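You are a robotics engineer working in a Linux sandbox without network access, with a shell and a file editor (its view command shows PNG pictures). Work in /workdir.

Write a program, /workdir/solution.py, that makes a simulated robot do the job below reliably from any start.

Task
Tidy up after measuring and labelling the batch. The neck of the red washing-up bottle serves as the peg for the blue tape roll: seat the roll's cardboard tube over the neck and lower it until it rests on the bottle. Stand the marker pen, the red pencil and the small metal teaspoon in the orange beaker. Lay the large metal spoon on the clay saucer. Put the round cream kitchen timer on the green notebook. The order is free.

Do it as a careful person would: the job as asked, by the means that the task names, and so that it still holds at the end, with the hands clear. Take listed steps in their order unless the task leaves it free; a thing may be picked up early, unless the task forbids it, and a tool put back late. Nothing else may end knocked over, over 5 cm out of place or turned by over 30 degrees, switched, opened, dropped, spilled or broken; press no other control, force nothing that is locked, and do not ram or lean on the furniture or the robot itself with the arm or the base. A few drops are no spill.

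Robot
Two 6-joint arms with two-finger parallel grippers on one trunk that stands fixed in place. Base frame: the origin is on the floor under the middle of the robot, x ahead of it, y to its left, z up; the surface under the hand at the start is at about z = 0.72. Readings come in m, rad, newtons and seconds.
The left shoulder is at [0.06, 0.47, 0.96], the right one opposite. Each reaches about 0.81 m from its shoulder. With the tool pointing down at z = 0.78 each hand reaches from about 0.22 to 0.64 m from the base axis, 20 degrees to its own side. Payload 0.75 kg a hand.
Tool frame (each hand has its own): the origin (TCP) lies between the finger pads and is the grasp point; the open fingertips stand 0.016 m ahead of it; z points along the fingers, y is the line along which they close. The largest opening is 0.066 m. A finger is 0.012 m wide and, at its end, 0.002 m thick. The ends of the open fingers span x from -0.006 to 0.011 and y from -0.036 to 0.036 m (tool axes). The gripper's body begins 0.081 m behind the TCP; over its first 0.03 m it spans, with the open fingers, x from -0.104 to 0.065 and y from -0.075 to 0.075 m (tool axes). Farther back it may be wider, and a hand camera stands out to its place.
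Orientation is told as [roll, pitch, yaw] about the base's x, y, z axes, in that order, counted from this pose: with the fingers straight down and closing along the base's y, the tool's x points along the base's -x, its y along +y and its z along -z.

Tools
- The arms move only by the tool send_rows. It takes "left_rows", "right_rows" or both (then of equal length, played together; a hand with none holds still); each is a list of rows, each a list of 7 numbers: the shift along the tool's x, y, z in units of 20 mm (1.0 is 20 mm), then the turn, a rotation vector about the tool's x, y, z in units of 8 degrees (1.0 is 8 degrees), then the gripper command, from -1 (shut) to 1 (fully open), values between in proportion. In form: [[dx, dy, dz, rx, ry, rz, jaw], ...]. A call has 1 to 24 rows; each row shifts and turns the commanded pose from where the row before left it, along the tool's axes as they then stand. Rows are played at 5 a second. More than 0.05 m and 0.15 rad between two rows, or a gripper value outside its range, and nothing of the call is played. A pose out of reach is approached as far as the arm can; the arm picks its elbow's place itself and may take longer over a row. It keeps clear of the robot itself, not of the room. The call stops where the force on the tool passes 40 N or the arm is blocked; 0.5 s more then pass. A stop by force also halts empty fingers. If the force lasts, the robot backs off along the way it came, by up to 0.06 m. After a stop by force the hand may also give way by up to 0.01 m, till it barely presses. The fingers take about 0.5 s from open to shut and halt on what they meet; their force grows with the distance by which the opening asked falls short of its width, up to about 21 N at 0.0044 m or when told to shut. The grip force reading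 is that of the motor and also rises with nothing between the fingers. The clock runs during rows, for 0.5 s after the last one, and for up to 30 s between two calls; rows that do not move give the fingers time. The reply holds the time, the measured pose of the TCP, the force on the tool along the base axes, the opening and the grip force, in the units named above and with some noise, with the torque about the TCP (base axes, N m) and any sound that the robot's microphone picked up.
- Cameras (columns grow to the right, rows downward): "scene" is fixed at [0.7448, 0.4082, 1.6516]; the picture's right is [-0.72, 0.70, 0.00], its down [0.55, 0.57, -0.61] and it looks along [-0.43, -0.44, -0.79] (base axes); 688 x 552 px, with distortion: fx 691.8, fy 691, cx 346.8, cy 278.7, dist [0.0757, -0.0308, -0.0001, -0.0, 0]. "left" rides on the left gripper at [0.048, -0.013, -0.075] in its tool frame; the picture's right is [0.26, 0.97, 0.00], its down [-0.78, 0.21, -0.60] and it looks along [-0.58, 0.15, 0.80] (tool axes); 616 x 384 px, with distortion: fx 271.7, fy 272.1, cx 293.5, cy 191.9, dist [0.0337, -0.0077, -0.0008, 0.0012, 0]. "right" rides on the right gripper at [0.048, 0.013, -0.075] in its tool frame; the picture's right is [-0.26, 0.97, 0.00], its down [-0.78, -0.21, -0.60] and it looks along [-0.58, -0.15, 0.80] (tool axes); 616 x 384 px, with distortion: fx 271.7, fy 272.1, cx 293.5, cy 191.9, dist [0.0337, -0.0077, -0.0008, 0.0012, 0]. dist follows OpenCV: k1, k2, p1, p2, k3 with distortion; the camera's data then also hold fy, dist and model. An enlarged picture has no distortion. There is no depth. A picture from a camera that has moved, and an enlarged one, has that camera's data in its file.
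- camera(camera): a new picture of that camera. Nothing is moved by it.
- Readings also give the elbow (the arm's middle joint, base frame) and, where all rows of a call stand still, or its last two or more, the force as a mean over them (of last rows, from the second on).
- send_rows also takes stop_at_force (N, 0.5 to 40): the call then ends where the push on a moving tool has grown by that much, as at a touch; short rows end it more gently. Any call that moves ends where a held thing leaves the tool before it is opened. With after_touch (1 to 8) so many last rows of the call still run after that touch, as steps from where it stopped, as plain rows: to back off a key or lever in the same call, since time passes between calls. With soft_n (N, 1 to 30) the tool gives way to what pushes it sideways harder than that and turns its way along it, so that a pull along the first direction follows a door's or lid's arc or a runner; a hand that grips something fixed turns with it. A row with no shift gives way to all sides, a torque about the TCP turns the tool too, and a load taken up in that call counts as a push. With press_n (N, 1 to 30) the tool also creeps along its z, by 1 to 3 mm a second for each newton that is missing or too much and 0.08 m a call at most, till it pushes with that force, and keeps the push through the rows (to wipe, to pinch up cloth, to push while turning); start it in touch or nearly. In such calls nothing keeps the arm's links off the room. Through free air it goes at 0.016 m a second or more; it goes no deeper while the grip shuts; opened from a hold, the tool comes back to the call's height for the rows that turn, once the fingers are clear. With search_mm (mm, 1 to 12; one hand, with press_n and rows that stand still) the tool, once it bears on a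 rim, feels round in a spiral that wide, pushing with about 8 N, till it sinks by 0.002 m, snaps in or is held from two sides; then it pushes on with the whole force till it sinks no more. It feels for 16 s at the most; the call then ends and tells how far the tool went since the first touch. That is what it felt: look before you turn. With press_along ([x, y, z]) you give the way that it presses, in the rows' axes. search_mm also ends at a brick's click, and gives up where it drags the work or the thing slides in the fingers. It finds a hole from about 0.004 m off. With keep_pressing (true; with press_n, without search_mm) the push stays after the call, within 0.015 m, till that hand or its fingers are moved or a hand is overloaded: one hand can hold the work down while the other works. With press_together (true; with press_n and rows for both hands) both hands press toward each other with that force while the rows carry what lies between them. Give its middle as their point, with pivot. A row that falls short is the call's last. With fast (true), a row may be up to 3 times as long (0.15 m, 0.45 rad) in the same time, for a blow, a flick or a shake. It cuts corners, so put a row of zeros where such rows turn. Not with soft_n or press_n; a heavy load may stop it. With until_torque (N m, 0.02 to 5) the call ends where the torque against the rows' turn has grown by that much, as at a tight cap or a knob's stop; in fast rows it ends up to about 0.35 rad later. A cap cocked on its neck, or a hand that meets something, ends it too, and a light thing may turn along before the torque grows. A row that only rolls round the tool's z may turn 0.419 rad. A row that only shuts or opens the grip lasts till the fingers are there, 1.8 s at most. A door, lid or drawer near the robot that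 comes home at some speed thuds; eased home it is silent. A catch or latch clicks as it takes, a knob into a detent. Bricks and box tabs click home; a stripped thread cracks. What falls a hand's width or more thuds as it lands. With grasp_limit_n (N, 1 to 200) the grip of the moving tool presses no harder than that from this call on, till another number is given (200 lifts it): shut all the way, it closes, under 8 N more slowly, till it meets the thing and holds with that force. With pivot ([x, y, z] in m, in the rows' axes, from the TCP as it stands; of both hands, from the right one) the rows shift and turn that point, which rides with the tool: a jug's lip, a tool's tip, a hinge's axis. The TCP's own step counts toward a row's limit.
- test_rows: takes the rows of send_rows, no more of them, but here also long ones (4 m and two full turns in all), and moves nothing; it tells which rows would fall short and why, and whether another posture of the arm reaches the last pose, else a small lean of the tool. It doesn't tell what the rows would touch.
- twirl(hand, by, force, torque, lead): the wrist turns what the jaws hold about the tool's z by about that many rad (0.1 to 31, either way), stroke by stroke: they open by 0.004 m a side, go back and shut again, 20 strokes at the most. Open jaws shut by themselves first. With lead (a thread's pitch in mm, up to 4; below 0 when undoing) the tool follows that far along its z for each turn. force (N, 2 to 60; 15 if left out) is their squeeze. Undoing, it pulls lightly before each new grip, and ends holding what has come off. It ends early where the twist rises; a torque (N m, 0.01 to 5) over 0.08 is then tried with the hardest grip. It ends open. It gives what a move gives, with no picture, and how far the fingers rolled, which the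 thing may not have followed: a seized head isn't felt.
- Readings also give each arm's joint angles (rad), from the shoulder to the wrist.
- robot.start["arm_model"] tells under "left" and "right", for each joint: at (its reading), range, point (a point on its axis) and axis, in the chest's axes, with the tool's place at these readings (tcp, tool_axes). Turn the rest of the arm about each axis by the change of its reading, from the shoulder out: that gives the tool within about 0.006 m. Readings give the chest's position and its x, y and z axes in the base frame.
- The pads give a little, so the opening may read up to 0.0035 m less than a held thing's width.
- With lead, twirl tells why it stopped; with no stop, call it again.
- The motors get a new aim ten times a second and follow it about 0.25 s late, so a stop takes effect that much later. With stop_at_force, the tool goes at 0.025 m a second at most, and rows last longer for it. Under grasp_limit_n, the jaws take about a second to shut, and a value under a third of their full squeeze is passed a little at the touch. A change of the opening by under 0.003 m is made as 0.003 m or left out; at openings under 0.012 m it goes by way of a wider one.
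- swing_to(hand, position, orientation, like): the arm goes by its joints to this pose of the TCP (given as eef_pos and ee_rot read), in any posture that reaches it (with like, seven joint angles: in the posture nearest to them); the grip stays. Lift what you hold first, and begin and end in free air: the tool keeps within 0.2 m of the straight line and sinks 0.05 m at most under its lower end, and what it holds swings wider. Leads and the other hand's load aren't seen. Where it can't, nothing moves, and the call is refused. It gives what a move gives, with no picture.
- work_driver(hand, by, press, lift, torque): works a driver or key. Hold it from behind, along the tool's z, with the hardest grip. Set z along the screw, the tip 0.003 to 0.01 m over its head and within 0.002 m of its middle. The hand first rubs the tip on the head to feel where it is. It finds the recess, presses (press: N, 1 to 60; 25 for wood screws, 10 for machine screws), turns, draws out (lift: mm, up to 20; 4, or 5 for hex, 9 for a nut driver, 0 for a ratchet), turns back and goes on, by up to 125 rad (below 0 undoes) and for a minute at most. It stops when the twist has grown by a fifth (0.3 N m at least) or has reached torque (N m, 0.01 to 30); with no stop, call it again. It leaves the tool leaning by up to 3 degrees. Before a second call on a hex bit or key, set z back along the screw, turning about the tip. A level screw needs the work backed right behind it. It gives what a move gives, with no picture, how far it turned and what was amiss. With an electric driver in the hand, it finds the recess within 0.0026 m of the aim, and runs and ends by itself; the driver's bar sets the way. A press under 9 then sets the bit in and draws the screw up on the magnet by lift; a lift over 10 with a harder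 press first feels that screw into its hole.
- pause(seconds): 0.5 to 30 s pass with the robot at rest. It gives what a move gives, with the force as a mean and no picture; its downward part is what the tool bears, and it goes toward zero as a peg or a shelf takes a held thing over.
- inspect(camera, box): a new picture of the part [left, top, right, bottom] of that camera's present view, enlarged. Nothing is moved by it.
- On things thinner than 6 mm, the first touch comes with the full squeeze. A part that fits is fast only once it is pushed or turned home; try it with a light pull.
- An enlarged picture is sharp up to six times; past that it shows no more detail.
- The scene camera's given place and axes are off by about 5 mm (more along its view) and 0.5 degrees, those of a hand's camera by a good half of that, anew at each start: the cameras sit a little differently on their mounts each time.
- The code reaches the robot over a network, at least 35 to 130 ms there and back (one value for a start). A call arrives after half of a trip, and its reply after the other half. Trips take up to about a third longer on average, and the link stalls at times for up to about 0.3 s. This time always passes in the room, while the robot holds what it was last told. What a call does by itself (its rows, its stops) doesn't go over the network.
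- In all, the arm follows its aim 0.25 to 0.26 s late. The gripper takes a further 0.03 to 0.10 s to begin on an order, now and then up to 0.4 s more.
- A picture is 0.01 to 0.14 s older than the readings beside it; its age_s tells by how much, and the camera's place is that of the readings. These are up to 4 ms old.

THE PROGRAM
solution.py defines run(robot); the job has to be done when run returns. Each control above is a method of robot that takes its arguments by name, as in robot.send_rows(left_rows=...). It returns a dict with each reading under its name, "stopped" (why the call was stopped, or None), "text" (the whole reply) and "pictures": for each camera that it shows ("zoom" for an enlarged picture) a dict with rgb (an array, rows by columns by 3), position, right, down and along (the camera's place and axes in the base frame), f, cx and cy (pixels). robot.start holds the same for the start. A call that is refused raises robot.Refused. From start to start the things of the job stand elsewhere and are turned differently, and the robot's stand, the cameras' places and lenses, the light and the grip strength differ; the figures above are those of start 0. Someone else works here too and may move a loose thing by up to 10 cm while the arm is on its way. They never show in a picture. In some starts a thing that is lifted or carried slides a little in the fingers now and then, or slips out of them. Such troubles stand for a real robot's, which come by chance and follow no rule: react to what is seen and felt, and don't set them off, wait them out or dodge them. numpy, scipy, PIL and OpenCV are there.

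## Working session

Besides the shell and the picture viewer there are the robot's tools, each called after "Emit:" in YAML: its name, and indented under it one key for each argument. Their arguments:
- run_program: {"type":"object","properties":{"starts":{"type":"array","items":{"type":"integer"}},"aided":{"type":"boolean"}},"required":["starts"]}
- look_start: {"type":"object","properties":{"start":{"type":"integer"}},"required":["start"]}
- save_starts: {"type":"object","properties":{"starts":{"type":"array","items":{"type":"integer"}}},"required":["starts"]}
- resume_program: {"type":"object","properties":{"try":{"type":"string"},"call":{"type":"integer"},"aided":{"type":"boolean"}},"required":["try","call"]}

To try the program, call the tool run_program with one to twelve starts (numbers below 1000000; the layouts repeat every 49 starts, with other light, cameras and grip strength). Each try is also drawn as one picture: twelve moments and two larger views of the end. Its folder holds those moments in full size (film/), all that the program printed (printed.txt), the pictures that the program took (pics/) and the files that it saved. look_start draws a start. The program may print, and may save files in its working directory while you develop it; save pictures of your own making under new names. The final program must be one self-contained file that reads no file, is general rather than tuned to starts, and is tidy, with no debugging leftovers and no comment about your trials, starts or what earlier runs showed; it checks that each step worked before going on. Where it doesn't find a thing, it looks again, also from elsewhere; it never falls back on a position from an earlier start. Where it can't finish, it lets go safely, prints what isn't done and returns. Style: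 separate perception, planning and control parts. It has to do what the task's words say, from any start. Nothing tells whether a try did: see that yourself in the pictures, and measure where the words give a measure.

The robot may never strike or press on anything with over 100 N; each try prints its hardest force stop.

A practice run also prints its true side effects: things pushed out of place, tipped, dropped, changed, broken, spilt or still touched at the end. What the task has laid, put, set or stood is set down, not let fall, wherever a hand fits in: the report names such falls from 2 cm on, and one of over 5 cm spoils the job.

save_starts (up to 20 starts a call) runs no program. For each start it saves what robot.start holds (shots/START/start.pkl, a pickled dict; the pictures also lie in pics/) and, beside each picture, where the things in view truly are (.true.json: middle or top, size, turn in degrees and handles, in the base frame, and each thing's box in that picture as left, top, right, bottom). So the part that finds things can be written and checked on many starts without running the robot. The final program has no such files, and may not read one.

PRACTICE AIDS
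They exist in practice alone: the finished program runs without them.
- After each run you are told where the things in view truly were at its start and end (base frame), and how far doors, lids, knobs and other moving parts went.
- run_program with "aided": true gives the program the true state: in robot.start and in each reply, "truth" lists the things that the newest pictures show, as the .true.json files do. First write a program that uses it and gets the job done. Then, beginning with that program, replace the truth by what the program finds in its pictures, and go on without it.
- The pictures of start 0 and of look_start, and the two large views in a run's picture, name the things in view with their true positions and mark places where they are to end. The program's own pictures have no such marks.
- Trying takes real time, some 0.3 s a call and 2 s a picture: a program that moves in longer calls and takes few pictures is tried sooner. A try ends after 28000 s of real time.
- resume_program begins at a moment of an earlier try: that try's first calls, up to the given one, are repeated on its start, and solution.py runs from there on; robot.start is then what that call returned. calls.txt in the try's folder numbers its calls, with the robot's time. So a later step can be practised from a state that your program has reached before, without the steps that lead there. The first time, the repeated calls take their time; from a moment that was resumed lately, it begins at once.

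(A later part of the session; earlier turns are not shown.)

```bash
cd /workdir && ls && wc -l src/*.py dev/debug.py && cat src/p0_head.py src/p1_kin.py src/p2_view.py
```

```text
__pycache__
build.sh
dev
pics
runs
shots
solution.py
src
start0
   181 src/p0_head.py
   102 src/p1_kin.py
   324 src/p2_view.py
   338 src/p3_find.py
   168 src/p3_world.py
   132 src/p4_space.py
   324 src/p5_plan.py
   182 src/p6_ctrl.py
   298 src/p7_job.py
    99 dev/debug.py
  2148 total
"""Tidy the table: tape roll on the bottle, pens and teaspoon in the beaker, spoon on the saucer, timer on the notebook."""
from contextlib import contextmanager
from copy import copy
from dataclasses import dataclass, field, replace
from itertools import product

import cv2
import numpy as np
from scipy.optimize import least_squares
from scipy.sparse.csgraph import dijkstra
from scipy.spatial.transform import Rotation

TABLE = 0.72
SIDES = ("left", "right")
EX, EY, UP = np.eye(3)
DOWN = np.diag([-1.0, 1.0, -1.0])


class Trouble(Exception):
    """A step did not work out; the job looks again and retries."""


class Impasse(Trouble):
    """A chore cannot be done as things stand; the job goes on with the others first."""


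@contextmanager
def tolerated(kind=Trouble):
    """Tell of such a trouble and go on."""
    try:
        yield
    except kind as trouble:
        print(trouble)


# ======================================================================================
# Geometry
# ======================================================================================

def turn(axis, angle):
    """Rotation matrices about the x (0), y (1) or z (2) axis for any array of angles."""
    angle = np.asarray(angle, float)
    i, j = (axis + 1) % 3, (axis + 2) % 3
    R = np.zeros(angle.shape + (3, 3))
    R[..., axis, axis] = 1
    R[..., i, i] = R[..., j, j] = np.cos(angle)
    R[..., j, i] = np.sin(angle)
    R[..., i, j] = -np.sin(angle)
    return R


def from_rotvec(v):
    return Rotation.from_rotvec(v).as_matrix()


def to_rotvec(R):
    return Rotation.from_matrix(R).as_rotvec()


def wrap(angle):
    return (angle + np.pi) % (2 * np.pi) - np.pi


def norm(v):
    return np.linalg.norm(v, axis=-1)


def unit(v):
    return v / np.maximum(norm(v), 1e-12)[..., None]


def bearing(v):
    return np.arctan2(v[..., 1], v[..., 0])


def pose(R, p):
    """Homogeneous 4 x 4 poses from rotations and positions (broadcast)."""
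    R, p = np.asarray(R, float), np.asarray(p, float)
    T = np.zeros(np.broadcast_shapes(R.shape[:-2], p.shape[:-1]) + (4, 4))
    T[..., :3, :3], T[..., :3, 3], T[..., 3, 3] = R, p, 1
    return T


def shift(p):
    return pose(np.eye(3), p)


def inverse(T):
    Rt = np.swapaxes(T[..., :3, :3], -1, -2)
    return pose(Rt, -(Rt @ T[..., :3, 3:])[..., 0])


def apply(T, points):
    """Points (n, 3) carried by poses (..., 4, 4), giving (..., n, 3)."""
    return points @ np.swapaxes(T[..., :3, :3], -1, -2) + T[..., None, :3, 3]


def nudged(T, twist):
    """The pose turned about its own origin and shifted, both along the base axes."""
    return pose(from_rotvec(twist[:3]) @ T[:3, :3], T[:3, 3] + twist[3:])


def twist_between(A, B):
    """The twist that nudges pose A into pose B."""
    spin = to_rotvec(B[..., :3, :3] @ np.swapaxes(A[..., :3, :3], -1, -2))
    return np.concatenate([spin, B[..., :3, 3] - A[..., :3, 3]], -1)


def tool_axes(heading, lean, spin=0.0):
    """Tool axes that lean from straight down toward a heading, spun about the fingers."""
    return turn(2, heading) @ turn(1, -np.asarray(lean, float)) @ DOWN @ turn(2, spin)


def combinations(*values):
    """Every combination of the given values, as one flat array for each of them."""
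    return [g.ravel() for g in np.meshgrid(*values, indexing="ij")]


def level_vector(length, angle):
    return np.stack(np.broadcast_arrays(length * np.cos(angle), length * np.sin(angle), 0.0), -1)


def circle(count):
    return level_vector(1.0, np.linspace(0, 2 * np.pi, count, endpoint=False))


def prism(at, low, high, radius, hole=0.0, half=(0.0, 0.0), yaw=0.0, skin=0.0):
    """An upright solid: a rectangle grown by a radius, hollow out to the radius of its hole, with a skin all round."""
    return [at[0], at[1], yaw, half[0], half[1], radius, hole or -1.0, skin, low, high]


def as_prisms(balls):
    return [prism((x, y), z, z, 0.0, skin=radius) for x, y, z, radius in balls]


def shrunk(prisms, by):
    return [[*solid[:7], solid[7] - by, *solid[8:]] for solid in prisms]


def carried(T, balls):
    """Balls (x, y, z, radius) carried by poses (..., 4, 4)."""
    centres = apply(T, balls[:, :3])
    return np.concatenate([centres, np.broadcast_to(balls[:, 3:], centres.shape[:-1] + (1,))], -1)


def distance_to(prisms, points):
    """Signed distance from points (..., 3) to the nearest prism, up to 0.12 m."""
    nearest = np.full(points.shape[:-1], 0.12, np.float32)
    x, y, z = (np.ascontiguousarray(points[..., k], np.float32) for k in range(3))
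    first, last = np.array([[v.min(initial=9), v.max(initial=-9)] for v in (x, y, z)]).T
    for px, py, yaw, half_x, half_y, radius, hole, skin, low, high in np.float32(prisms):
        beside = np.maximum(first - [px, py, high], [px, py, low] - last) - skin
        if max(beside[:2].max() - radius - half_x - half_y, beside[2]) > 0.12:
            continue
        dx, dy = x - px, y - py
        if half_x or half_y:
            c, s = np.cos(yaw), np.sin(yaw)
            dx, dy = np.maximum(np.abs(c * dx + s * dy) - half_x, 0), np.maximum(np.abs(c * dy - s * dx) - half_y, 0)
        out = np.sqrt(dx * dx + dy * dy)
        side, up = np.maximum(out - radius, hole - out), np.maximum(low - z, z - high)
        outside = np.sqrt(np.maximum(side, 0) ** 2 + np.maximum(up, 0) ** 2)
        np.minimum(nearest, outside + np.minimum(np.maximum(side, up), 0) - skin, out=nearest)
    return nearest


def corners_of(prisms):
    """Points round the top and bottom edges of prisms."""
    points, ring = [], circle(24)
    for x, y, yaw, half_x, half_y, radius, _, skin, low, high in prisms:
        edge = (ring * (radius + skin) + np.sign(ring + 1e-9) * [half_x, half_y, 0]) @ turn(2, yaw).T
        points += [edge + [x, y, low - skin], edge + [x, y, high + skin]]
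    return np.vstack(points)


def placed(prisms, T):
    """Prisms given in a thing's own frame, with the thing at pose T."""
    prisms = np.array(prisms, float)
    centres = apply(T, np.c_[prisms[:, :2], prisms[:, 8:].mean(1)])
    prisms[:, 8:] += (centres[:, 2] - prisms[:, 8:].mean(1))[:, None]
    prisms[:, :2], prisms[:, 2] = centres[:, :2], prisms[:, 2] + bearing(T[:3, 0])
    return prisms.tolist()

# ======================================================================================
# Robot model
# ======================================================================================

FULL_OPENING = 0.066
EMPTY = 0.0005      # jaws that shut further than this hold nothing
TIP = 0.016


class Kinematics:
    """One arm. The errors hold joint offsets, base shift and tilt, link lengths, sag and the camera's mount."""

    UPPER, FORE, TOOL = np.array([0.0595, 0.0, 0.3]), 0.3, 0.1997
    LOW = np.array([-1.9, -1.6, 0.42, -2.98, -1.7, -2.98])
    HIGH = np.array([1.9, 1.17, 2.9, 2.98, 2.1, 2.98])
    ERROR_COUNT = 23

    def __init__(self, shoulder, errors=None):
        e = np.zeros(self.ERROR_COUNT) if errors is None else errors
        self.shoulder = np.asarray(shoulder, float)
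        self.offsets = e[:6]
        self.base = pose(from_rotvec([e[9], e[10], 0]), self.shoulder + e[6:9])
        self.upper = self.UPPER * (1 + e[11] / norm(self.UPPER))
        self.fore = self.FORE + e[12]
        self.give = e[13:17]
        self.mount = e[17:23]

    def sag(self, q):
        """Extra bend of the joints under the arm's own weight."""
        upper, fore = np.sin(q[..., 1] + 0.2), np.sin(q[..., 1] + q[..., 2])
        along = np.cos(q[..., 1] + q[..., 2])
        hand = fore * np.cos(q[..., 4]) + along * np.sin(q[..., 4]) * np.cos(q[..., 3])
        roll = -fore * np.sin(q[..., 4]) * np.sin(q[..., 3])
        pitch = fore * np.cos(q[..., 4]) * np.cos(q[..., 3]) + along * np.sin(q[..., 4])
        elbow = fore + 0.2 * hand
        bend = np.zeros(q.shape)
        bend[..., 1:5] = np.stack([1.6 * upper + elbow, elbow, roll, pitch], -1) * self.give
        return bend

    def chain(self, q):
        """Elbow, wrist and tool pose for joint readings (..., 6)."""
        q = np.asarray(q, float) + self.offsets
        q = q + self.sag(q)
        R = self.base[:3, :3] @ turn(2, q[..., 0]) @ turn(1, q[..., 1])
        elbow = self.base[:3, 3] + R @ self.upper
        R = R @ turn(1, q[..., 2])
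        wrist = elbow + R[..., 2] * self.fore
        R = R @ turn(2, q[..., 3]) @ turn(1, q[..., 4]) @ turn(2, q[..., 5])
        return elbow, wrist, pose(R, wrist + R[..., 2] * self.TOOL)

    def forward(self, q):
        return self.chain(q)[2]

    def solve(self, T):
        """Both wrist postures (..., 2, 6) that reach the poses; out of reach gives an overstretched elbow."""
        T = inverse(self.base) @ T
        w = T[..., :3, 3] - T[..., :3, 2] * self.TOOL
        out, a, b = np.hypot(w[..., 0], w[..., 1]), norm(self.upper), self.fore
        stretch = (norm(w) ** 2 - a * a - b * b) / (2 * a * b)
        bend = np.arccos(np.clip(stretch, -1, 1)) - np.clip(stretch - 1, 0, 2)
        crank = np.arctan2(self.upper[0], self.upper[2])
        q0 = np.arctan2(w[..., 1], w[..., 0])
        q1 = np.arctan2(out, w[..., 2]) - np.arctan2(b * np.sin(bend), a + b * np.cos(bend)) - crank
        q2 = bend + crank
        M = np.swapaxes(turn(2, q0) @ turn(1, q1 + q2), -1, -2) @ T[..., :3, :3]
        q3, q5 = np.arctan2(M[..., 1, 2], M[..., 0, 2]), np.arctan2(M[..., 2, 1], -M[..., 2, 0])
        q4 = np.arccos(np.clip(M[..., 2, 2], -1, 1))
        q = np.stack([np.stack([q0, q1, q2, q3, q4, q5], -1),
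                      np.stack([q0, q1, q2, q3 + np.pi, -q4, q5 + np.pi], -1)], -2)
        return wrap(q - self.sag(q) - self.offsets)

    def solve_near(self, T, near):
        """The posture next to a given one that reaches the pose, counted on from it without jumps."""
        step = wrap(self.solve(T) - np.asarray(near)[..., None, :])
        best = np.abs(step).sum(-1).argmin(-1)
        return near + np.take_along_axis(step, best[..., None, None], -2)[..., 0, :]

    def margin(self, q):
        """How far the joints are from their limits (rad); below zero is out of reach."""
        return np.minimum(q - self.LOW, self.HIGH - q).min(-1)

    def jacobian(self, q):
        T = self.forward(np.vstack([q, q + 1e-4 * np.eye(6)]))
        return np.array([twist_between(T[0], B) for B in T[1:]]).T / 1e-4


def hand_balls(side, opening):
    """Balls (x, y, z, radius) in the tool frame that cover the fingers, and those for the rest of the hand."""
    fingers = []
    for back, sign in product((0.002, 0.009, 0.018, 0.029, 0.042, 0.056, 0.07), (-1, 1)):
        radius = min(0.001 + 0.17 * back, 0.011)
        half_width = 0.0053 + 0.31 * back - radius
        y = sign * (opening / 2 + 0.085 * back + radius)
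        fingers += [(0.002 + k * half_width, y, TIP - back, radius) for k in (-1, 0, 1)]
    body = [(x, y, -0.091, 0.017) for x in (-0.011, 0.011) for y in np.linspace(-0.064, 0.064, 7)]
    body += [(0.051, -0.013 if side == "left" else 0.013, -0.084, 0.016), (0.03, 0, -0.09, 0.014),
             (-0.008, 0, -0.115, 0.036), (-0.05, 0, -0.122, 0.02), (-0.075, 0, -0.12, 0.027),
             (-0.092, -0.01, -0.108, 0.021), (-0.092, 0.01, -0.108, 0.021),
             (0, 0, -0.155, 0.04), (0, 0, -0.2, 0.038)]
    return np.array(fingers), np.array(body)



# ======================================================================================
# Perception: cameras
# ======================================================================================

def told_pose(picture):
    """A camera's pose as its picture reports it."""
    axes = np.array([picture["right"], picture["down"], picture["along"]], float).T
    return pose(Rotation.from_matrix(axes).as_matrix(), picture["position"])


def meet_plane(T, rays, z):
    """Where rays, given in the frame of a camera with pose T, meet a level plane."""
    d = rays @ T[:3, :3].T
    return T[:3, 3] + d * ((z - T[2, 3]) / np.minimum(d[..., 2], -1e-3))[..., None]


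class View:
    """A picture with its lens, the best known pose of its camera and how far out each pixel sees."""

    def __init__(self, picture, T):
        self.rgb, self.T = picture["rgb"], T
        self.focal = np.array([picture["f"], picture.get("fy", picture["f"])])
        self.centre = np.array([picture["cx"], picture["cy"]])
        self.lens = np.array(picture.get("dist", np.zeros(5)), float)
        self.size = np.array(self.rgb.shape[1::-1])
        self.tones = cv2.GaussianBlur(np.log(self.rgb.astype(np.float32) + 12), (0, 0), 0.7)
        self.range = np.where((self.rgb[..., 0] > 0) | ("dist" in picture), 9, 0).astype(np.float32)

    @property
    def eye(self):
        return self.T[:3, 3]

    def project(self, points):
        """Pixels of points in the base frame; what is behind or far beside the camera lands outside."""
        x, y, z = np.float32(self.T[:3, :3].T) @ (np.float32(points).reshape(-1, 3) - np.float32(self.eye)).T
        ahead = z > 0.3 * np.sqrt(x * x + y * y)
        z[~ahead] = 1
        x, y = x / z, y / z
        if self.lens.any():
            k1, k2, p1, p2 = self.lens[:4].tolist()
            r2 = np.minimum(x * x + y * y, 3)
            gain = 1 + r2 * (k1 + k2 * r2) + 2 * p1 * y + 2 * p2 * x
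            x, y = x * gain + p2 * r2, y * gain + p1 * r2
        pixels = np.stack([v * float(f) + float(c) for v, f, c in zip((x, y), self.focal, self.centre)], -1)
        pixels[~ahead] = -1e3
        return pixels.reshape(points.shape[:-1] + (2,))

    def rays(self, pixels):
        """Unit directions in the base frame through pixels (n, 2)."""
        flat = cv2.undistortPoints(((pixels - self.centre) / self.focal)[:, None], np.eye(3), self.lens)[:, 0]
        return unit(np.c_[flat, np.ones(len(flat))]) @ self.T[:3, :3].T

    def hide(self, balls):
        """Mask what these balls (x, y, z, radius) cover."""
        offset = balls[:, :3] - self.eye
        apart = norm(offset) > balls[:, 3] + 0.01
        spread = np.arcsin(balls[apart, 3] / norm(offset[apart])) + 4 / self.focal[0]
        columns, rows = np.meshgrid(*(np.arange(2, n, 4) for n in self.size))
        rays = np.float32(self.rays(np.c_[columns.ravel(), rows.ravel()]))
        free = (rays @ np.float32(unit(offset[apart]).T) < np.float32(np.cos(spread))).all(1).reshape(rows.shape)
        self.range *= cv2.resize(free.astype(np.uint8), tuple(self.size), interpolation=cv2.INTER_NEAREST)

    def cover(self, points):
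        """The pixels within the outline of a convex solid, given by its outer points."""
        pixels, cover = self.project(points), np.zeros(self.range.shape, np.uint8)
        if (pixels[:, 0] > -999).all():
            cv2.fillConvexPoly(cover, cv2.convexHull(np.int32(pixels)), 1)
        return cover

    def blocked_by(self, solids):
        """This view without what lies in or behind some solids."""
        view = copy(self)
        view.range = self.range.copy()
        for points in solids:
            cover = self.cover(points)
            left, top, width, height = cv2.boundingRect(cover)
            part = np.s_[top:top + height, left:left + width]
            np.minimum(view.range[part], norm(points[:, :2] - self.eye[:2]).min(), out=view.range[part], where=cover[part] > 0)
        return view

    def since(self, earlier):
        """This scene view less an earlier one, so that only what has changed has edges."""
        view, scale, size = copy(self), self.focal / earlier.focal, tuple(self.size)
        warp = np.c_[np.diag(scale), self.centre - earlier.centre * scale]
        view.tones = self.tones - cv2.warpAffine(earlier.tones, warp, size)
        view.range = self.range * (cv2.warpAffine(earlier.range, warp, size, flags=cv2.INTER_NEAREST) > 0)
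        return view

    def sample(self, image, points):
        """An image of this view read at points (..., 3), and whether each point can be seen."""
        shape = points.shape[:-1]
        pixels = self.project(points).reshape(-1, 2)
        padded = np.pad(pixels, ((0, -len(pixels) % 1024), (0, 0))).reshape(-1, 1024, 2)
        values = cv2.remap(image, padded, None, cv2.INTER_LINEAR, borderMode=cv2.BORDER_REPLICATE)
        limit = cv2.remap(self.range, padded, None, cv2.INTER_NEAREST).ravel()[:len(pixels)].reshape(shape)
        values = values.reshape((-1,) + image.shape[2:])[:len(pixels)]
        out = np.hypot(points[..., 0] - float(self.eye[0]), points[..., 1] - float(self.eye[1]))
        return values.reshape(shape + image.shape[2:]), out < limit

    def sees(self, points):
        return self.sample(self.range, points)[1]


def stitched(pictures):
    """One picture from overlapping enlarged parts of a camera's view, brought to one scale and one exposure."""
    focal = pictures[0]["f"]
    scales = [focal / p["f"] for p in pictures]
    centres = [np.multiply([p["cx"], p["cy"]], s) for p, s in zip(pictures, scales)]
    centre = np.max(centres, axis=0)
    size = np.max([centre - c + np.multiply(p["rgb"].shape[1::-1], s) for p, c, s in zip(pictures, centres, scales)], 0)
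    canvas = np.zeros((int(size[1]), int(size[0]), 3), np.float32)
    for picture, own_centre, scale in zip(pictures, centres, scales):
        part = cv2.warpAffine(np.maximum(picture["rgb"], 1), np.c_[np.eye(2) * scale, centre - own_centre],
                              canvas.shape[1::-1], np.zeros(canvas.shape, np.uint8), cv2.INTER_LINEAR, cv2.BORDER_TRANSPARENT)
        covered = part[..., 0] > 0
        shared = covered & (canvas[..., 0] > 0)
        gain = canvas[shared].mean(0) / part[shared].mean(0) if shared.sum() > 500 else 1.0
        canvas[covered] = part[covered] * gain
    return dict(pictures[0], rgb=canvas, cx=centre[0], cy=centre[1])


def raster(low, high, step, z=TABLE):
    """Points (rows, columns, 3) on a level plane."""
    x, y = np.meshgrid(*(np.arange(a, b, step) for a, b in zip(low, high)), indexing="ij")
    return np.dstack([x, y, np.full(x.shape, z)])


def blur(image, seen, sigma):
    """Gaussian mean over the pixels that are seen."""
    mask = seen.astype(np.float32)
    share = np.maximum(cv2.GaussianBlur(mask, (0, 0), sigma), 1e-3)
    if image.ndim == 3:
        mask, share = mask[..., None], share[..., None]
    return cv2.GaussianBlur(image.astype(np.float32) * mask, (0, 0), sigma) / share


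def changes(view, earlier, points):
    """At which points a scene view differs from an earlier one by more than a soft shadow, and which of them both show."""
    feet = meet_plane(view.T, apply(inverse(view.T), points), TABLE)[:, :2]
    low = feet.min(0) - 0.012
    plane = raster(low, feet.max(0) + 0.012, 0.001)
    now, then = (cv2.GaussianBlur(tones, (0, 0), 1) - cv2.GaussianBlur(tones, (0, 0), 3)
                 for tones in (each.sample(each.tones, plane)[0] for each in (view, earlier)))
    apart, together = (cv2.GaussianBlur(power.sum(2), (0, 0), 2) for power in ((now - then) ** 2, now ** 2 + then ** 2))
    return (apart > 0.45 * together + 0.002)[tuple(np.int32((feet - low) / 0.001).T)], view.sees(points) & earlier.sees(points)


# ======================================================================================
# Perception: where the hands truly are
# ======================================================================================

class GrainMap:
    """The table's wood grain as the scene camera sees it. Hand pictures are matched against it."""

    HALF, STEP = 16, 0.001

    def __init__(self, view):
        self.camera = view.T.copy()
        self.points = raster((0.14, -0.7), (0.84, 0.5), self.STEP)
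        colour, seen = view.sample(view.rgb, self.points)
        self.seen = seen & (self.points[..., 0] > 0.19) & self.woody(colour)
        self.grain = self.texture(colour, self.seen)
        self.rays = apply(inverse(self.camera), self.points)

    @staticmethod
    def woody(colour):
        colour = colour.astype(np.float32)
        wood = (colour.max(2) > 45) & (colour[..., 0] >= colour[..., 1] - 8) & (colour[..., 0] > colour[..., 2] + 3)
        return cv2.erode(wood.astype(np.uint8), np.ones((3, 3), np.uint8)) > 0

    @staticmethod
    def texture(colour, seen):
        level = np.log(colour[..., 1].astype(np.float32) + colour[..., 2] + 20)
        detail = blur(level, seen, 1.0) - blur(level, seen, 3.5)
        return (detail / np.sqrt(blur(detail ** 2, seen, 6) + 1e-5) * seen).astype(np.float32)

    def match(self, view, scene, reach):
        """Rays of the hand's camera and of the scene camera to patches of grain that both show."""
        points = meet_plane(scene, self.rays, TABLE)
        colour, seen = view.sample(view.rgb, points)
        height = view.eye[2] - TABLE
        seen &= self.woody(colour) & (norm(points[..., :2] - view.eye[:2]) < max(2.0 * height, 0.25))
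        grain, half, span = self.texture(colour, seen), self.HALF, self.HALF + reach
        usable = cv2.blur((seen & self.seen).astype(np.float32), (2 * half, 2 * half)) > 0.72
        spots = np.argwhere(usable[span:-span:8, span:-span:8]) * 8 + span
        own, other = [], []
        for i, j in spots[::len(spots) // 500 + 1]:
            fit = cv2.matchTemplate(self.grain[i - span:i + span + 1, j - span:j + span + 1],
                                    grain[i - half:i + half + 1, j - half:j + half + 1], cv2.TM_CCOEFF_NORMED)
            a, b = np.unravel_index(fit.argmax(), fit.shape)
            if fit[a, b] > 0.45 and 0 < min(a, b) and max(a, b) < 2 * reach:
                peak = [a - reach + summit(fit[a - 1:a + 2, b]), b - reach + summit(fit[a, b - 1:b + 2]), 0]
                own.append(points[i, j])
                other.append(self.points[i, j] + np.multiply(peak, self.STEP))
        return (apply(inverse(view.T), np.reshape(own, (-1, 3))), apply(inverse(self.camera), np.reshape(other, (-1, 3))))

    def leave_out(self, points):
        """Do not match where a thing with these outer points covers the table."""
        cells = (meet_plane(self.camera, apply(inverse(self.camera), points), TABLE) - self.points[0, 0]) / self.STEP
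        cover = cv2.fillConvexPoly(np.zeros(self.seen.shape, np.uint8), cv2.convexHull(np.ascontiguousarray(cells[:, [1, 0]], np.int32)), 1)
        self.seen &= cv2.dilate(cover, np.ones((9, 9), np.uint8)) == 0
        self.grain *= self.seen

    def register(self, view, scene, doubt, least):
        """Matched rays, if the least number agree on one pose of the hand's camera. Doubt is its error in m."""
        view, start, twist, doubt = copy(view), view.T, np.zeros(6), max(doubt, 0.004)
        spread = np.r_[[doubt * 2.5] * 3, [doubt * 0.6] * 3]
        chance = np.random.default_rng(0)
        for reach in [r for r in (40, 24) if doubt > r / 4000] + [12, 5, 4]:
            own, other = self.match(view, scene, reach)
            if len(own) < 12:
                return None
            goal = meet_plane(scene, other, TABLE)

            def misses(x):
                return (meet_plane(nudged(start, x), own, TABLE) - goal)[:, :2] / 0.0005

            if reach > 10:
                miss = misses(twist)
                slope = np.stack([misses(twist + d) - miss for d in np.diag(spread) * 0.01], -1) * 100
                picks = chance.integers(len(own), size=(300, 3))
                A = slope[picks].reshape(-1, 6, 6)
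                At = np.swapaxes(A, 1, 2)
                steps = -np.linalg.solve(At @ A + np.eye(6), At @ miss[picks].reshape(-1, 6, 1))[..., 0]
                agree = (norm(miss + np.einsum("nij,kj->kni", slope, steps)) < 5).sum(1)
                twist = twist + steps[agree.argmax()] * spread
            twist = least_squares(lambda x: np.r_[misses(x).ravel(), x / spread], twist,
                                  x_scale=spread, loss="cauchy", f_scale=2).x
            view.T = nudged(start, twist)
        good = np.flatnonzero(norm(misses(twist)) < 2)
        if len(good) < max(least, 0.35 * len(own)):
            return None
        good = good[::max(5, len(good) // 60)]
        return own[good], other[good]


def summit(three):
    """Offset of the top of the parabola through three samples."""
    bend = three[0] + three[2] - 2 * three[1]
    return (three[0] - three[2]) / (2 * bend) if bend < -1e-9 else 0.0


class Calibration:
    """Fits the errors of both arms and of the scene camera to all matched hand pictures at once."""

    SCENE_SPREAD = np.r_[[0.006] * 3, [0.005] * 3]
    ARM_SPREAD = np.r_[0.018, 0.008, 0.008, 0.05, 0.03, 0.045, [0.0035] * 3, [0.005] * 2, [0.0015] * 2,
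                       [0.004] * 4, [0.004] * 3, [0.0035] * 3]
    LOOSE = np.r_[[0.0015] * 3, [0.0004] * 3]
    MATCH_NOISE = 0.0007

    def __init__(self, scene, shoulders, mounts):
        self.told_scene, self.shoulders, self.mounts = scene, shoulders, mounts
        self.spread = np.r_[self.SCENE_SPREAD, self.ARM_SPREAD, self.ARM_SPREAD]
        self.errors = np.zeros(len(self.spread))
        self.covariance = np.diag(self.spread ** 2)
        self.sightings = []

    def columns(self, side):
        return 6 + SIDES.index(side) * Kinematics.ERROR_COUNT + np.arange(Kinematics.ERROR_COUNT)

    @property
    def scene(self):
        return nudged(self.told_scene, self.errors[:6])

    def model(self, side):
        return Kinematics(self.shoulders[side], self.errors[self.columns(side)])

    def camera(self, side, q, change=0.0):
        if side == "scene":
            return self.scene
        model = Kinematics(self.shoulders[side], self.errors[self.columns(side)] + change)
        return model.forward(q) @ nudged(self.mounts[side], model.mount)

    def camera_slope(self, side, q):
        """How the pose of a hand's camera moves (n, 6) with each error of its arm, for postures (n, 6)."""
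        T = self.camera(side, q)
        moved = [self.camera(side, q, d) for d in 1e-5 * np.eye(Kinematics.ERROR_COUNT)]
        return np.stack([twist_between(T, M) for M in moved], -1) / 1e-5

    def doubt(self, side, q):
        """How far (m) a hand's camera may be from where it is thought to be, for one posture or many."""
        slope = np.zeros(q.shape[:-1] + (6, len(self.errors)))
        slope[..., self.columns(side)] = self.camera_slope(side, q)
        reach = self.camera(side, q)[..., :3, 3] - self.scene[:3, 3]
        slope[..., 2, 2] = slope[..., 3, 3] = slope[..., 4, 4] = -1
        slope[..., 3, 2], slope[..., 4, 2] = reach[..., 1], -reach[..., 0]
        variance = np.einsum("...ij,jk,...ik->...i", slope, self.covariance, slope)
        return np.sqrt(variance @ np.r_[[0.25 ** 2] * 3, [1.0] * 3])

    def add(self, side, q, own, other):
        self.sightings.append((side, q, own, other))
        for trusted in (1, 1, 0, 0):
            self.improve(trusted)

    def improve(self, trusted=0):
        """One Gauss-Newton step. Each picture may be slightly off on its own, and stray ones count less."""
        normal, gradient = np.diag(self.spread ** -2.0), self.errors / self.spread ** 2
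        for side in SIDES:
            mine = [s for s in self.sightings if s[0] == side]
            if not mine:
                continue
            q = np.array([s[1] for s in mine])
            for n, (T, slope, (_, _, own, other)) in enumerate(zip(self.camera(side, q), self.camera_slope(side, q), mine)):
                here, by_hand = self.footprint(T, own)
                there, by_scene = self.footprint(self.scene, other)
                J = np.zeros((len(here), len(self.errors)))
                J[:, :6], J[:, self.columns(side)] = -by_scene, by_hand @ slope
                loose = by_hand * self.LOOSE
                weight = np.linalg.inv(self.MATCH_NOISE ** 2 * np.eye(len(here)) + loose @ loose.T)
                if n < len(mine) - trusted:
                    weight /= max(1.0, norm(loose.T @ weight @ (here - there)) / 4) ** 2
                normal += J.T @ weight @ J
                gradient += J.T @ weight @ (here - there)
        self.covariance = np.linalg.inv(normal)
        self.errors = self.errors - self.covariance @ gradient

    @staticmethod
    def footprint(T, rays):
        """Where rays meet the table (flat x, y pairs), and how that moves with the camera's pose."""
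        at = [meet_plane(nudged(T, d), rays, TABLE)[:, :2].ravel() for d in np.vstack([np.zeros(6), 1e-6 * np.eye(6)])]
        return at[0], (np.array(at[1:]) - at[0]).T / 1e-6
```

```bash
cd /workdir && cat src/p3_find.py
```

```text
# ======================================================================================
# Perception: what the things look like
# ======================================================================================

BEAKER_FLOOR, BEAKER_RIM = 0.004, 0.115


def colour(*ways):
    """One or two sets of weights on log red, green and blue, either of which rises by about 1.5 onto a thing."""
    return np.array([ways[0], ways[-1]], float)


BLUE, GREEN, RED, ORANGE = colour([-1.5, 0, 1.5]), colour([-4, 4, 0]), colour([2.5, -2.5, 0]), colour([4, -1, -3])
PALE, BRIGHT, DARK = colour([-2.5, 0, 3.3]), colour([-0.7, 0, 3.3]), colour([-2.3, 0, 0])
METAL, CLAY, DUSTY = colour([-2.5, 0, 0], [-2, 0, 3]), colour([7, -7, 0], [2.5, 0, 0]), colour([-5, 8, 0])


def edges(at, tangent, tint, front=0.0, back=0.0, radius=0.0, span=0.0, slack=0.0):
    """Edge elements (n, 8, 3). Each shows while its front faces the eye and its back does not. With a radius it is
    the side of a rod, which a span flattens. Slack is how far the real edge may be from it."""
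    sizes = np.multiply.outer(radius, EX) + np.multiply.outer(slack, EY)
    return np.stack(np.broadcast_arrays(at, tangent, *tint, front, back, span, sizes), 1).astype(np.float32)


def border(at, face, outward, tint, crease=False, slack=0.0):
    """The border of a face: a marking on it, or a crease that shows only against what lies behind."""
    return edges(at, np.cross(face, outward), tint, face, outward * crease, slack=slack)


def rim(z, radius, tint, count=24, crease=False, slack=0.0):
    """A circle on an upward face."""
    return border(circle(count) * radius + UP * z, UP, circle(count), tint, crease, slack)


def band(z, radius, tint, toward, count=16, crease=False, slack=0.0):
    """A circle round an upright wall, where the colour ends toward the top (1) or the bottom (-1)."""
    return border(circle(count) * radius + UP * z, circle(count), UP * toward, tint, crease, slack)


def flanks(z, radius, tint, span=0.0, slack=0.0):
    """Both sides of an upright body, which may be wider along x."""
    return np.vstack([edges(np.outer(z, UP), UP * way, tint, radius=radius, span=np.multiply.outer(span, EX), slack=slack)
                      for way in (1, -1)])


def laid(elements, height):
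    """Edges of an upright body after it is laid along the x axis at a height."""
    elements[:, [0, 1, 4, 5, 6]] = elements[:, [0, 1, 4, 5, 6]] @ turn(1, np.pi / 2).T
    elements[:, 0, 2] += height
    return elements


def spot(at, inner, outer, tint, count=8):
    """A patch of colour, told from a ring round it."""
    return edges(at + circle(count) * (inner + outer) / 2, np.cross(UP, circle(count)), tint, slack=(outer - inner) / 2)


@dataclass(eq=False)
class Shape:
    """A thing in its own frame: origin on the table under its middle, x along its length."""

    outline: np.ndarray     # all its edges
    core: np.ndarray        # a few edges that look alike at every turn about the hub
    solids: list            # prisms that hold it
    hub: float = 0.0
    turns: float = 0.0      # the angle after which it looks the same again; 0 if it is round
    balls: np.ndarray = None
    region: tuple = ((0.19, -0.68), (0.78, 0.48))

    @property
    def thin(self):
        return self.turns > np.pi

    @property
    def height(self):
        return max(solid[-1] for solid in self.solids)

    @property
    def width(self):
        return norm(corners_of(self.solids)[:, :2]).max()


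def spoon_shape(scale):
    x, z, half = np.array([[-88, -75, -60, -40, -20, 0, 15, 28],
                           [2, 1.5, 3, 6, 10, 13.5, 16, 16.5],
                           [5.5, 5.7, 5.3, 4.6, 3.8, 3, 2.7, 2.9]]) * 0.001 * scale
    along = np.linspace(x[0], x[-1], 16)
    spine, width = np.c_[along, 0 * along, np.interp(along, x, z)], np.interp(along, x, half)
    ring, size = circle(24)[np.r_[:11, 14:24]], np.array([0.0298, 0.0195, 0]) * scale
    bowl, across = np.array([0.0647, 0, 0.012]) * scale, np.cross(UP, unit(ring * size[[1, 0, 2]]))
    outline = [edges(spine, EX * way, METAL, radius=0.001, span=np.outer(width - 0.001, EY), slack=slack)
               for way in (1, -1) for slack in (0, 0.004)]
    outline += [edges(bowl + ring * size, across, METAL, UP), edges(bowl + ring * size, across, DARK, UP, slack=0.006)]
    outline += [edges(np.outer(np.linspace(-0.002, 0.002, 5), EY) + [-0.0945 * scale, 0, 0.002], -EY, METAL, slack=slack)
                for slack in (0, 0.002, 0.004)]
    balls = np.vstack([np.c_[spine, width], np.c_[bowl + ring[::2] * (size - [0.005, 0.005, 0]), [0.005] * 11],
                       np.r_[bowl - UP * 0.006 * scale, 0.006 * scale]])
    solids = [prism((-0.03 * scale, 0), 0, 0.017 * scale, 0.006 * scale, half=(0.06 * scale, 0)),
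              prism(bowl, 0, 0.014 * scale, 0.02 * scale, half=(0.01 * scale, 0))]
    return Shape(np.vstack(outline), spot(bowl, 0.017 * scale, 0.034 * scale, METAL, 12), solids, bowl[0], 2 * np.pi, balls)


def stick_shape(half_length, radius, outline, hub, tint):
    along = np.linspace(radius - half_length, half_length - radius, 20)
    balls = np.c_[along, 0 * along, 0 * along + radius, 0 * along + radius]
    return Shape(laid(np.vstack(outline), radius), spot([hub, 0, radius], 0, radius + 0.008, tint),
                 [prism((0, 0), 0, 2 * radius, radius, half=(half_length - radius, 0))], hub, 2 * np.pi, balls)


def marker_shape():
    ends = [part for z, way in ((-0.0675, -1), (0.0675, 1)) for part in (
        band(z, 0.008, DARK, way, 8, crease=True), border(circle(8) * 0.008 + UP * z, UP * way, circle(8), DARK, crease=True))]
    return stick_shape(0.0675, 0.009, [
        flanks(np.linspace(-0.055, 0.014, 10), 0.0087, PALE), flanks(np.r_[-0.064, np.linspace(0.022, 0.062, 7)], 0.0093, DARK),
        band(0.0185, 0.009, DARK, -1, 12), band(-0.06, 0.009, DARK, 1, 12), *ends], 0.043, DARK)


def pencil_shape():
    return stick_shape(0.086, 0.00375, [
        flanks(np.linspace(-0.06, 0.069, 16), 0.00375, RED), band(-0.063, 0.0035, RED, -1, 8), band(0.0725, 0.0035, RED, 1, 8),
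        flanks(np.linspace(-0.084, -0.079, 3), 0.0035, colour(PALE[0], RED[0])), band(-0.077, 0.0035, RED, 1, 8)], 0.005, RED)


def bottle_shape():
    z = np.array([10, 25, 105, 115, 125, 135, 145, 160, 175, 188]) * 0.001
    wide = np.array([39, 39, 39, 39, 39, 37, 34, 27, 20, 15]) * 0.001
    deep = np.array([25, 25, 25, 25, 25, 23, 21, 18.5, 16.5, 14]) * 0.001
    outline = [flanks(z, deep, RED, wide - deep, slack=0.002), flanks([0.197, 0.2, 0.204, 0.208], 0.015, PALE),
               band(0.195, 0.015, PALE, -1), rim(0.21, 0.015, PALE, 16, crease=True)]
    solids = [prism((0, 0), 0, top, deep[k], half=(wide[k] - deep[k], 0)) for k, top in enumerate(z[5:], 4)]
    solids += [prism((0, 0), 0, 0.21, 0.0155), prism((0, 0), 0, 0.225, 0.01)]
    core = [flanks(z[2:], (wide + deep)[2:] / 2, RED, slack=0.012), flanks([0.2, 0.207], 0.015, PALE, slack=0.008)]
    return Shape(np.vstack(outline), np.vstack(core), solids, turns=np.pi)


def notebook_shape():
    half, along = np.array([0.0745, 0.105, 0]), np.linspace(-0.9, 0.9, 12)[:, None]
    sides = [border((out + along * np.cross(UP, out)) * half + UP * 0.013, UP, out, GREEN, slack=slack)
             for out in (EX, EY, -EX, -EY) for slack in (0.003, 0.012)]
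    return Shape(np.vstack(sides), spot(UP * 0.013, 0.066, 0.135, GREEN, 24), [prism((0, 0), 0, 0.013, 0.003, half=half)], turns=np.pi)


def round_shape(outline, solids, **more):
    outline = np.vstack(outline)
    return Shape(outline, outline[::2], solids, **more)


def all_shapes():
    """The things, in the order in which they are looked for: large and plain ones first."""
    wall = np.linspace(0.01, 0.105, 10)
    return {
        "bottle": bottle_shape(),
        "vinegar": round_shape(
            [band(0.178, 0.093, BLUE, -1, 48, slack=0.006), band(0.247, 0.093, BLUE, 1, 48, slack=0.006),
             rim(0.39, 0.026, PALE, crease=True, slack=0.004), flanks([0.365, 0.375, 0.385], 0.026, PALE, slack=0.004)],
            [prism((0, 0), 0, 0.33, 0.096), prism((0, 0), 0, 0.36, 0.07), prism((0, 0), 0, 0.39, 0.03)],
            region=((0.64, -0.46), (0.86, -0.11))),
        "basin": round_shape(
            [rim(0.105, 0.16, BLUE * 2, 64, slack=0.008), rim(0.105, 0.13, PALE, 32, slack=0.045)],
            [prism((0, 0), 0, 0.11, 0.165), prism((0, 0), 0, 0.15, 0.12)], region=((0.6, -0.74), (0.82, -0.4))),
        "beaker": round_shape(
            [rim(0.115, 0.044, ORANGE, 32, crease=True), flanks(wall, 0.0355 + 0.074 * wall, ORANGE),
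             band(0, 0.0355, ORANGE, -1, crease=True), rim(0.115, 0.0415, ORANGE, 24)],
            [prism((0, 0), 0, 0.06, 0.04, hole=0.033), prism((0, 0), 0.06, 0.115, 0.044, hole=0.039)]),
        "timer": round_shape(
            [edges(circle(40) * 0.024 + UP * 0.053, np.cross(UP, circle(40)), BRIGHT, back=circle(40), radius=0.006),
             spot(UP * 0.06, 0.015, 0.042, BRIGHT, 16), flanks([0.01, 0.02, 0.03, 0.04, 0.045, 0.05], 0.0305, colour(BRIGHT[0], DARK[0])),
             band(0.0358, 0.031, DARK, 1, 16)],
            [prism((0, 0), 0, 0.06, 0.031)],
            balls=np.vstack([np.c_[circle(8) * 0.016 + UP * z, [0.015] * 8] for z in (0.015, 0.045)])),
        "tape": round_shape(
            [rim(0.025, 0.056, BLUE, 32, crease=True), rim(0.025, 0.041, -BLUE, 32), flanks([0.006, 0.019], 0.056, BLUE),
             band(0, 0.056, BLUE, -1, 32, crease=True)],
            [prism((0, 0), 0, 0.025, 0.056, hole=0.038)],
            balls=np.vstack([np.c_[circle(24) * 0.047 + UP * z, [0.009] * 24] for z in (0.007, 0.018)])),
        "saucer": round_shape(
            [rim(0.026, 0.075, CLAY, 48), rim(0.026, 0.075, CLAY, 24, slack=0.012), rim(0.006, 0.06, DUSTY, 24, crease=True)],
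            [prism((0, 0), 0, 0.028, 0.075, hole=0.062)]),
        "notebook": notebook_shape(),
        "marker": marker_shape(),
        "pencil": pencil_shape(),
        "spoon": spoon_shape(1.0),
        "teaspoon": spoon_shape(0.741)}


# ======================================================================================
# Perception: finding things
# ======================================================================================

CHANCE_FIT, CLEAR_FIT = 0.3, 0.67
RELUCTANCE = 2.0        # evidence that it takes to believe in a shift of 1 m


def astride(view, elements, poses, gap):
    """For each pose and edge, a point just inside and one just outside of it, and whether it faces the view."""
    at, tangent, _, _, front, back, span, sizes = np.moveaxis(elements, 1, 0)
    poses = np.float32(poses)
    sight = np.float32(apply(inverse(poses), view.eye[None])) - at
    across = np.cross(tangent, sight)
    distance = np.sqrt(np.einsum("kni,kni->kn", across, across)) + np.float32(1e-6)
    across /= distance[..., None]
    radius = sizes[:, 0] + np.abs(along_each(across, span))
    shows = (along_each(sight, front) >= 0) & (along_each(sight, back) <= 0) & (distance > 1.3 * radius)
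    radius /= np.sqrt(np.maximum(1 - (radius / distance) ** 2, 0.4))
    gap = np.maximum(np.maximum(sizes[:, 1], np.float32(gap)), distance * np.float32(1.2 / view.focal[0]))
    offsets = np.stack([np.where(radius > 0, np.maximum(radius - gap, 0), -gap), radius + gap])
    return apply(poses, at + across * offsets[..., None]), shows


def contrasts(view, elements, poses, gap):
    """For each pose and edge, how clearly (-1 to 1) the view shows that edge, and whether it could."""
    points, shows = astride(view, elements, poses, gap)
    tones, seen = view.sample(view.tones, points)
    step = tones[0] - tones[1]
    return np.tanh(np.maximum(along_each(step, elements[:, 2]), along_each(step, elements[:, 3]))), shows & seen[0] & seen[1]


def along_each(vectors, directions):
    return np.einsum("kni,ni->kn", vectors, directions)


def evidence(views, elements, poses, gap):
    """How much better than by chance the views show the edges at each pose, and how much of them they could show.
    A view counts by its sharpness at that place."""
    total, shown = np.zeros((2, len(poses)))
    middles = apply(poses, np.float64(elements[:, 0].mean(0, keepdims=True)))[:, 0]
    extent = norm(np.ptp(elements[:, 0], axis=0)) / 2
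    for view in views:
        pixel = norm(middles - view.eye) / view.focal[0]
        beside = np.abs(view.project(middles) - view.size / 2) - view.size / 2
        inside = np.flatnonzero(beside.max(1) < 1.5 * extent / pixel)
        for part in np.array_split(inside, len(inside) // 1500 + 1) if len(inside) else ():
            clear, seen = contrasts(view, elements, poses[part], gap)
            weight = 1.3 / (1 + (pixel[part] / max(0.001, 0.012 * extent)) ** 2)
            total[part] += weight * ((clear - CHANCE_FIT) * seen).mean(1)
            shown[part] += weight * seen.mean(1)
    return total, shown


@dataclass
class Sighting:
    T: np.ndarray
    evidence: float
    shown: float

    @property
    def fit(self):
        """Mean clearness of the edges that could be seen; it is low where few could."""
        return self.evidence / max(self.shown, 0.35) + CHANCE_FIT


def judge(shape, views, T):
    return Sighting(T, *(part[0] for part in evidence(views, shape.outline, T[None], 0.002)))


def displacement(shape, A, B):
    """How far the ends of a thing are apart between poses, on average."""
    ends = np.array([EX, -EX, EY, -EY])[:2 if shape.turns else 4] * shape.width
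    return norm(apply(A, ends) - apply(B, ends)).mean(-1)


def polish(shape, views, T, moves, size=0.003):
    """Climb to the best fitting pose near T. Moves (n, 6) are the ways in which it may change, each about 1 m long."""
    steps = np.array([np.zeros(len(moves)), *np.eye(len(moves)), *-np.eye(len(moves)),
                      *np.random.default_rng(0).normal(0, 0.8, (8 * len(moves), len(moves)))]) @ moves
    start = T
    for scale in size * 0.5 ** np.arange(int(np.log2(size / 0.0003)) + 1):
        for _ in range(6):
            poses = T @ pose(from_rotvec(steps[:, :3] * scale), steps[:, 3:] * scale)
            total, shown = evidence(views, shape.outline, poses, max(scale, 0.0012))
            best = np.argmax(total - RELUCTANCE * displacement(shape, poses, start))
            T = poses[best]
            if best == 0:
                break
    return Sighting(T, total[best], shown[best])


def level_moves(shape, T):
    """Shifts over the table and, unless it is round, turns about the vertical, in the axes of a thing at pose T."""
    x, y, z = T[:3, :3]
    return np.array([np.r_[0 * x, x], np.r_[0 * y, y], np.r_[z / shape.width, 0 * z]])[:3 if shape.turns else 2]


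def best_of(values, count):
    return np.argsort(-values)[:count]


def likeliest(shape, views, poses, count=4):
    """A few distinct poses, out of many, that fit the views best."""
    if len(poses) > 3000:
        poses = poses[best_of(evidence(views, shape.outline[::3], poses, 0.004)[0], 2000)]
    poses, found = poses[best_of(evidence(views, shape.outline, poses, 0.003)[0], 2000)], []
    while len(poses) and len(found) < count:
        found.append(poses[0])
        marks = apply(poses, np.outer([-1, 1], EX if shape.turns else UP) * 0.05)
        poses = poses[norm(marks - marks[0]).max(1) > 0.012]
    return found


def level_poses(shape, views, spots):
    """Poses worth trying for a thing that stands or lies as usual, with its hub on one of the spots."""
    spots = spots[best_of(evidence(views, shape.core, shift(spots - EX * shape.hub), 0.004)[0], 600)]
    yaws = np.arange(0, shape.turns + 1e-6, 0.06)
    return (pose(turn(2, yaws), spots[:, None]) @ shift(-EX * shape.hub)).reshape(-1, 4, 4)


def strongest(sightings):
    return max(sightings, key=lambda sighting: sighting.evidence)


def search(shape, leading, views, spots):
    """The best sighting of a thing on a level. The leading views propose and all views judge."""
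    if not len(spots):
        return Sighting(np.eye(4), 0.0, 0.0)
    starts = likeliest(shape, leading, level_poses(shape, leading, spots))
    best = strongest(polish(shape, views, T, level_moves(shape, T)) for T in starts)
    if shape.thin:
        T = best.T @ pose(turn(2, np.pi), 2 * shape.hub * EX)
        return strongest([best, polish(shape, views, T, level_moves(shape, T))])
    return best


def search_in_hand(shape, views, tool, hold):
    """The hold of a thing that may have slid or swung between the pads. It takes clear evidence to change it."""
    pads = shift([0.0025, 0, 0.012])
    axes, centre = hold[:3, :3], (inverse(hold) @ pads)[:3, 3]
    moves = np.vstack([np.c_[np.zeros((3, 3)), axes * [[1], [0.5], [1]]], np.r_[axes[1], np.cross(centre, axes[1])] / (2 * shape.width)])
    best = polish(shape, views, tool @ hold, moves, 0.0015)
    if best.fit < CLEAR_FIT:
        swing, across, along = combinations(np.arange(-0.9, 0.9, 0.03), np.arange(-0.009, 0.01, 0.003), np.arange(-0.021, 0.022, 0.003))
        lengthwise = unit(hold[:3, 0] * [1, 0, 1]) if shape.turns else EX
        slides = np.outer(along, lengthwise) + np.outer(across, np.cross(EY, lengthwise))
        poses = tool @ pads @ pose(turn(1, swing), np.zeros(3)) @ shift(slides) @ inverse(pads) @ hold
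        other = strongest(polish(shape, views, T, moves) for T in likeliest(shape, views, poses, 3))
        best = other if other.fit > best.fit + 0.25 else best
    return inverse(tool) @ best.T if best.fit > CLEAR_FIT else hold
```

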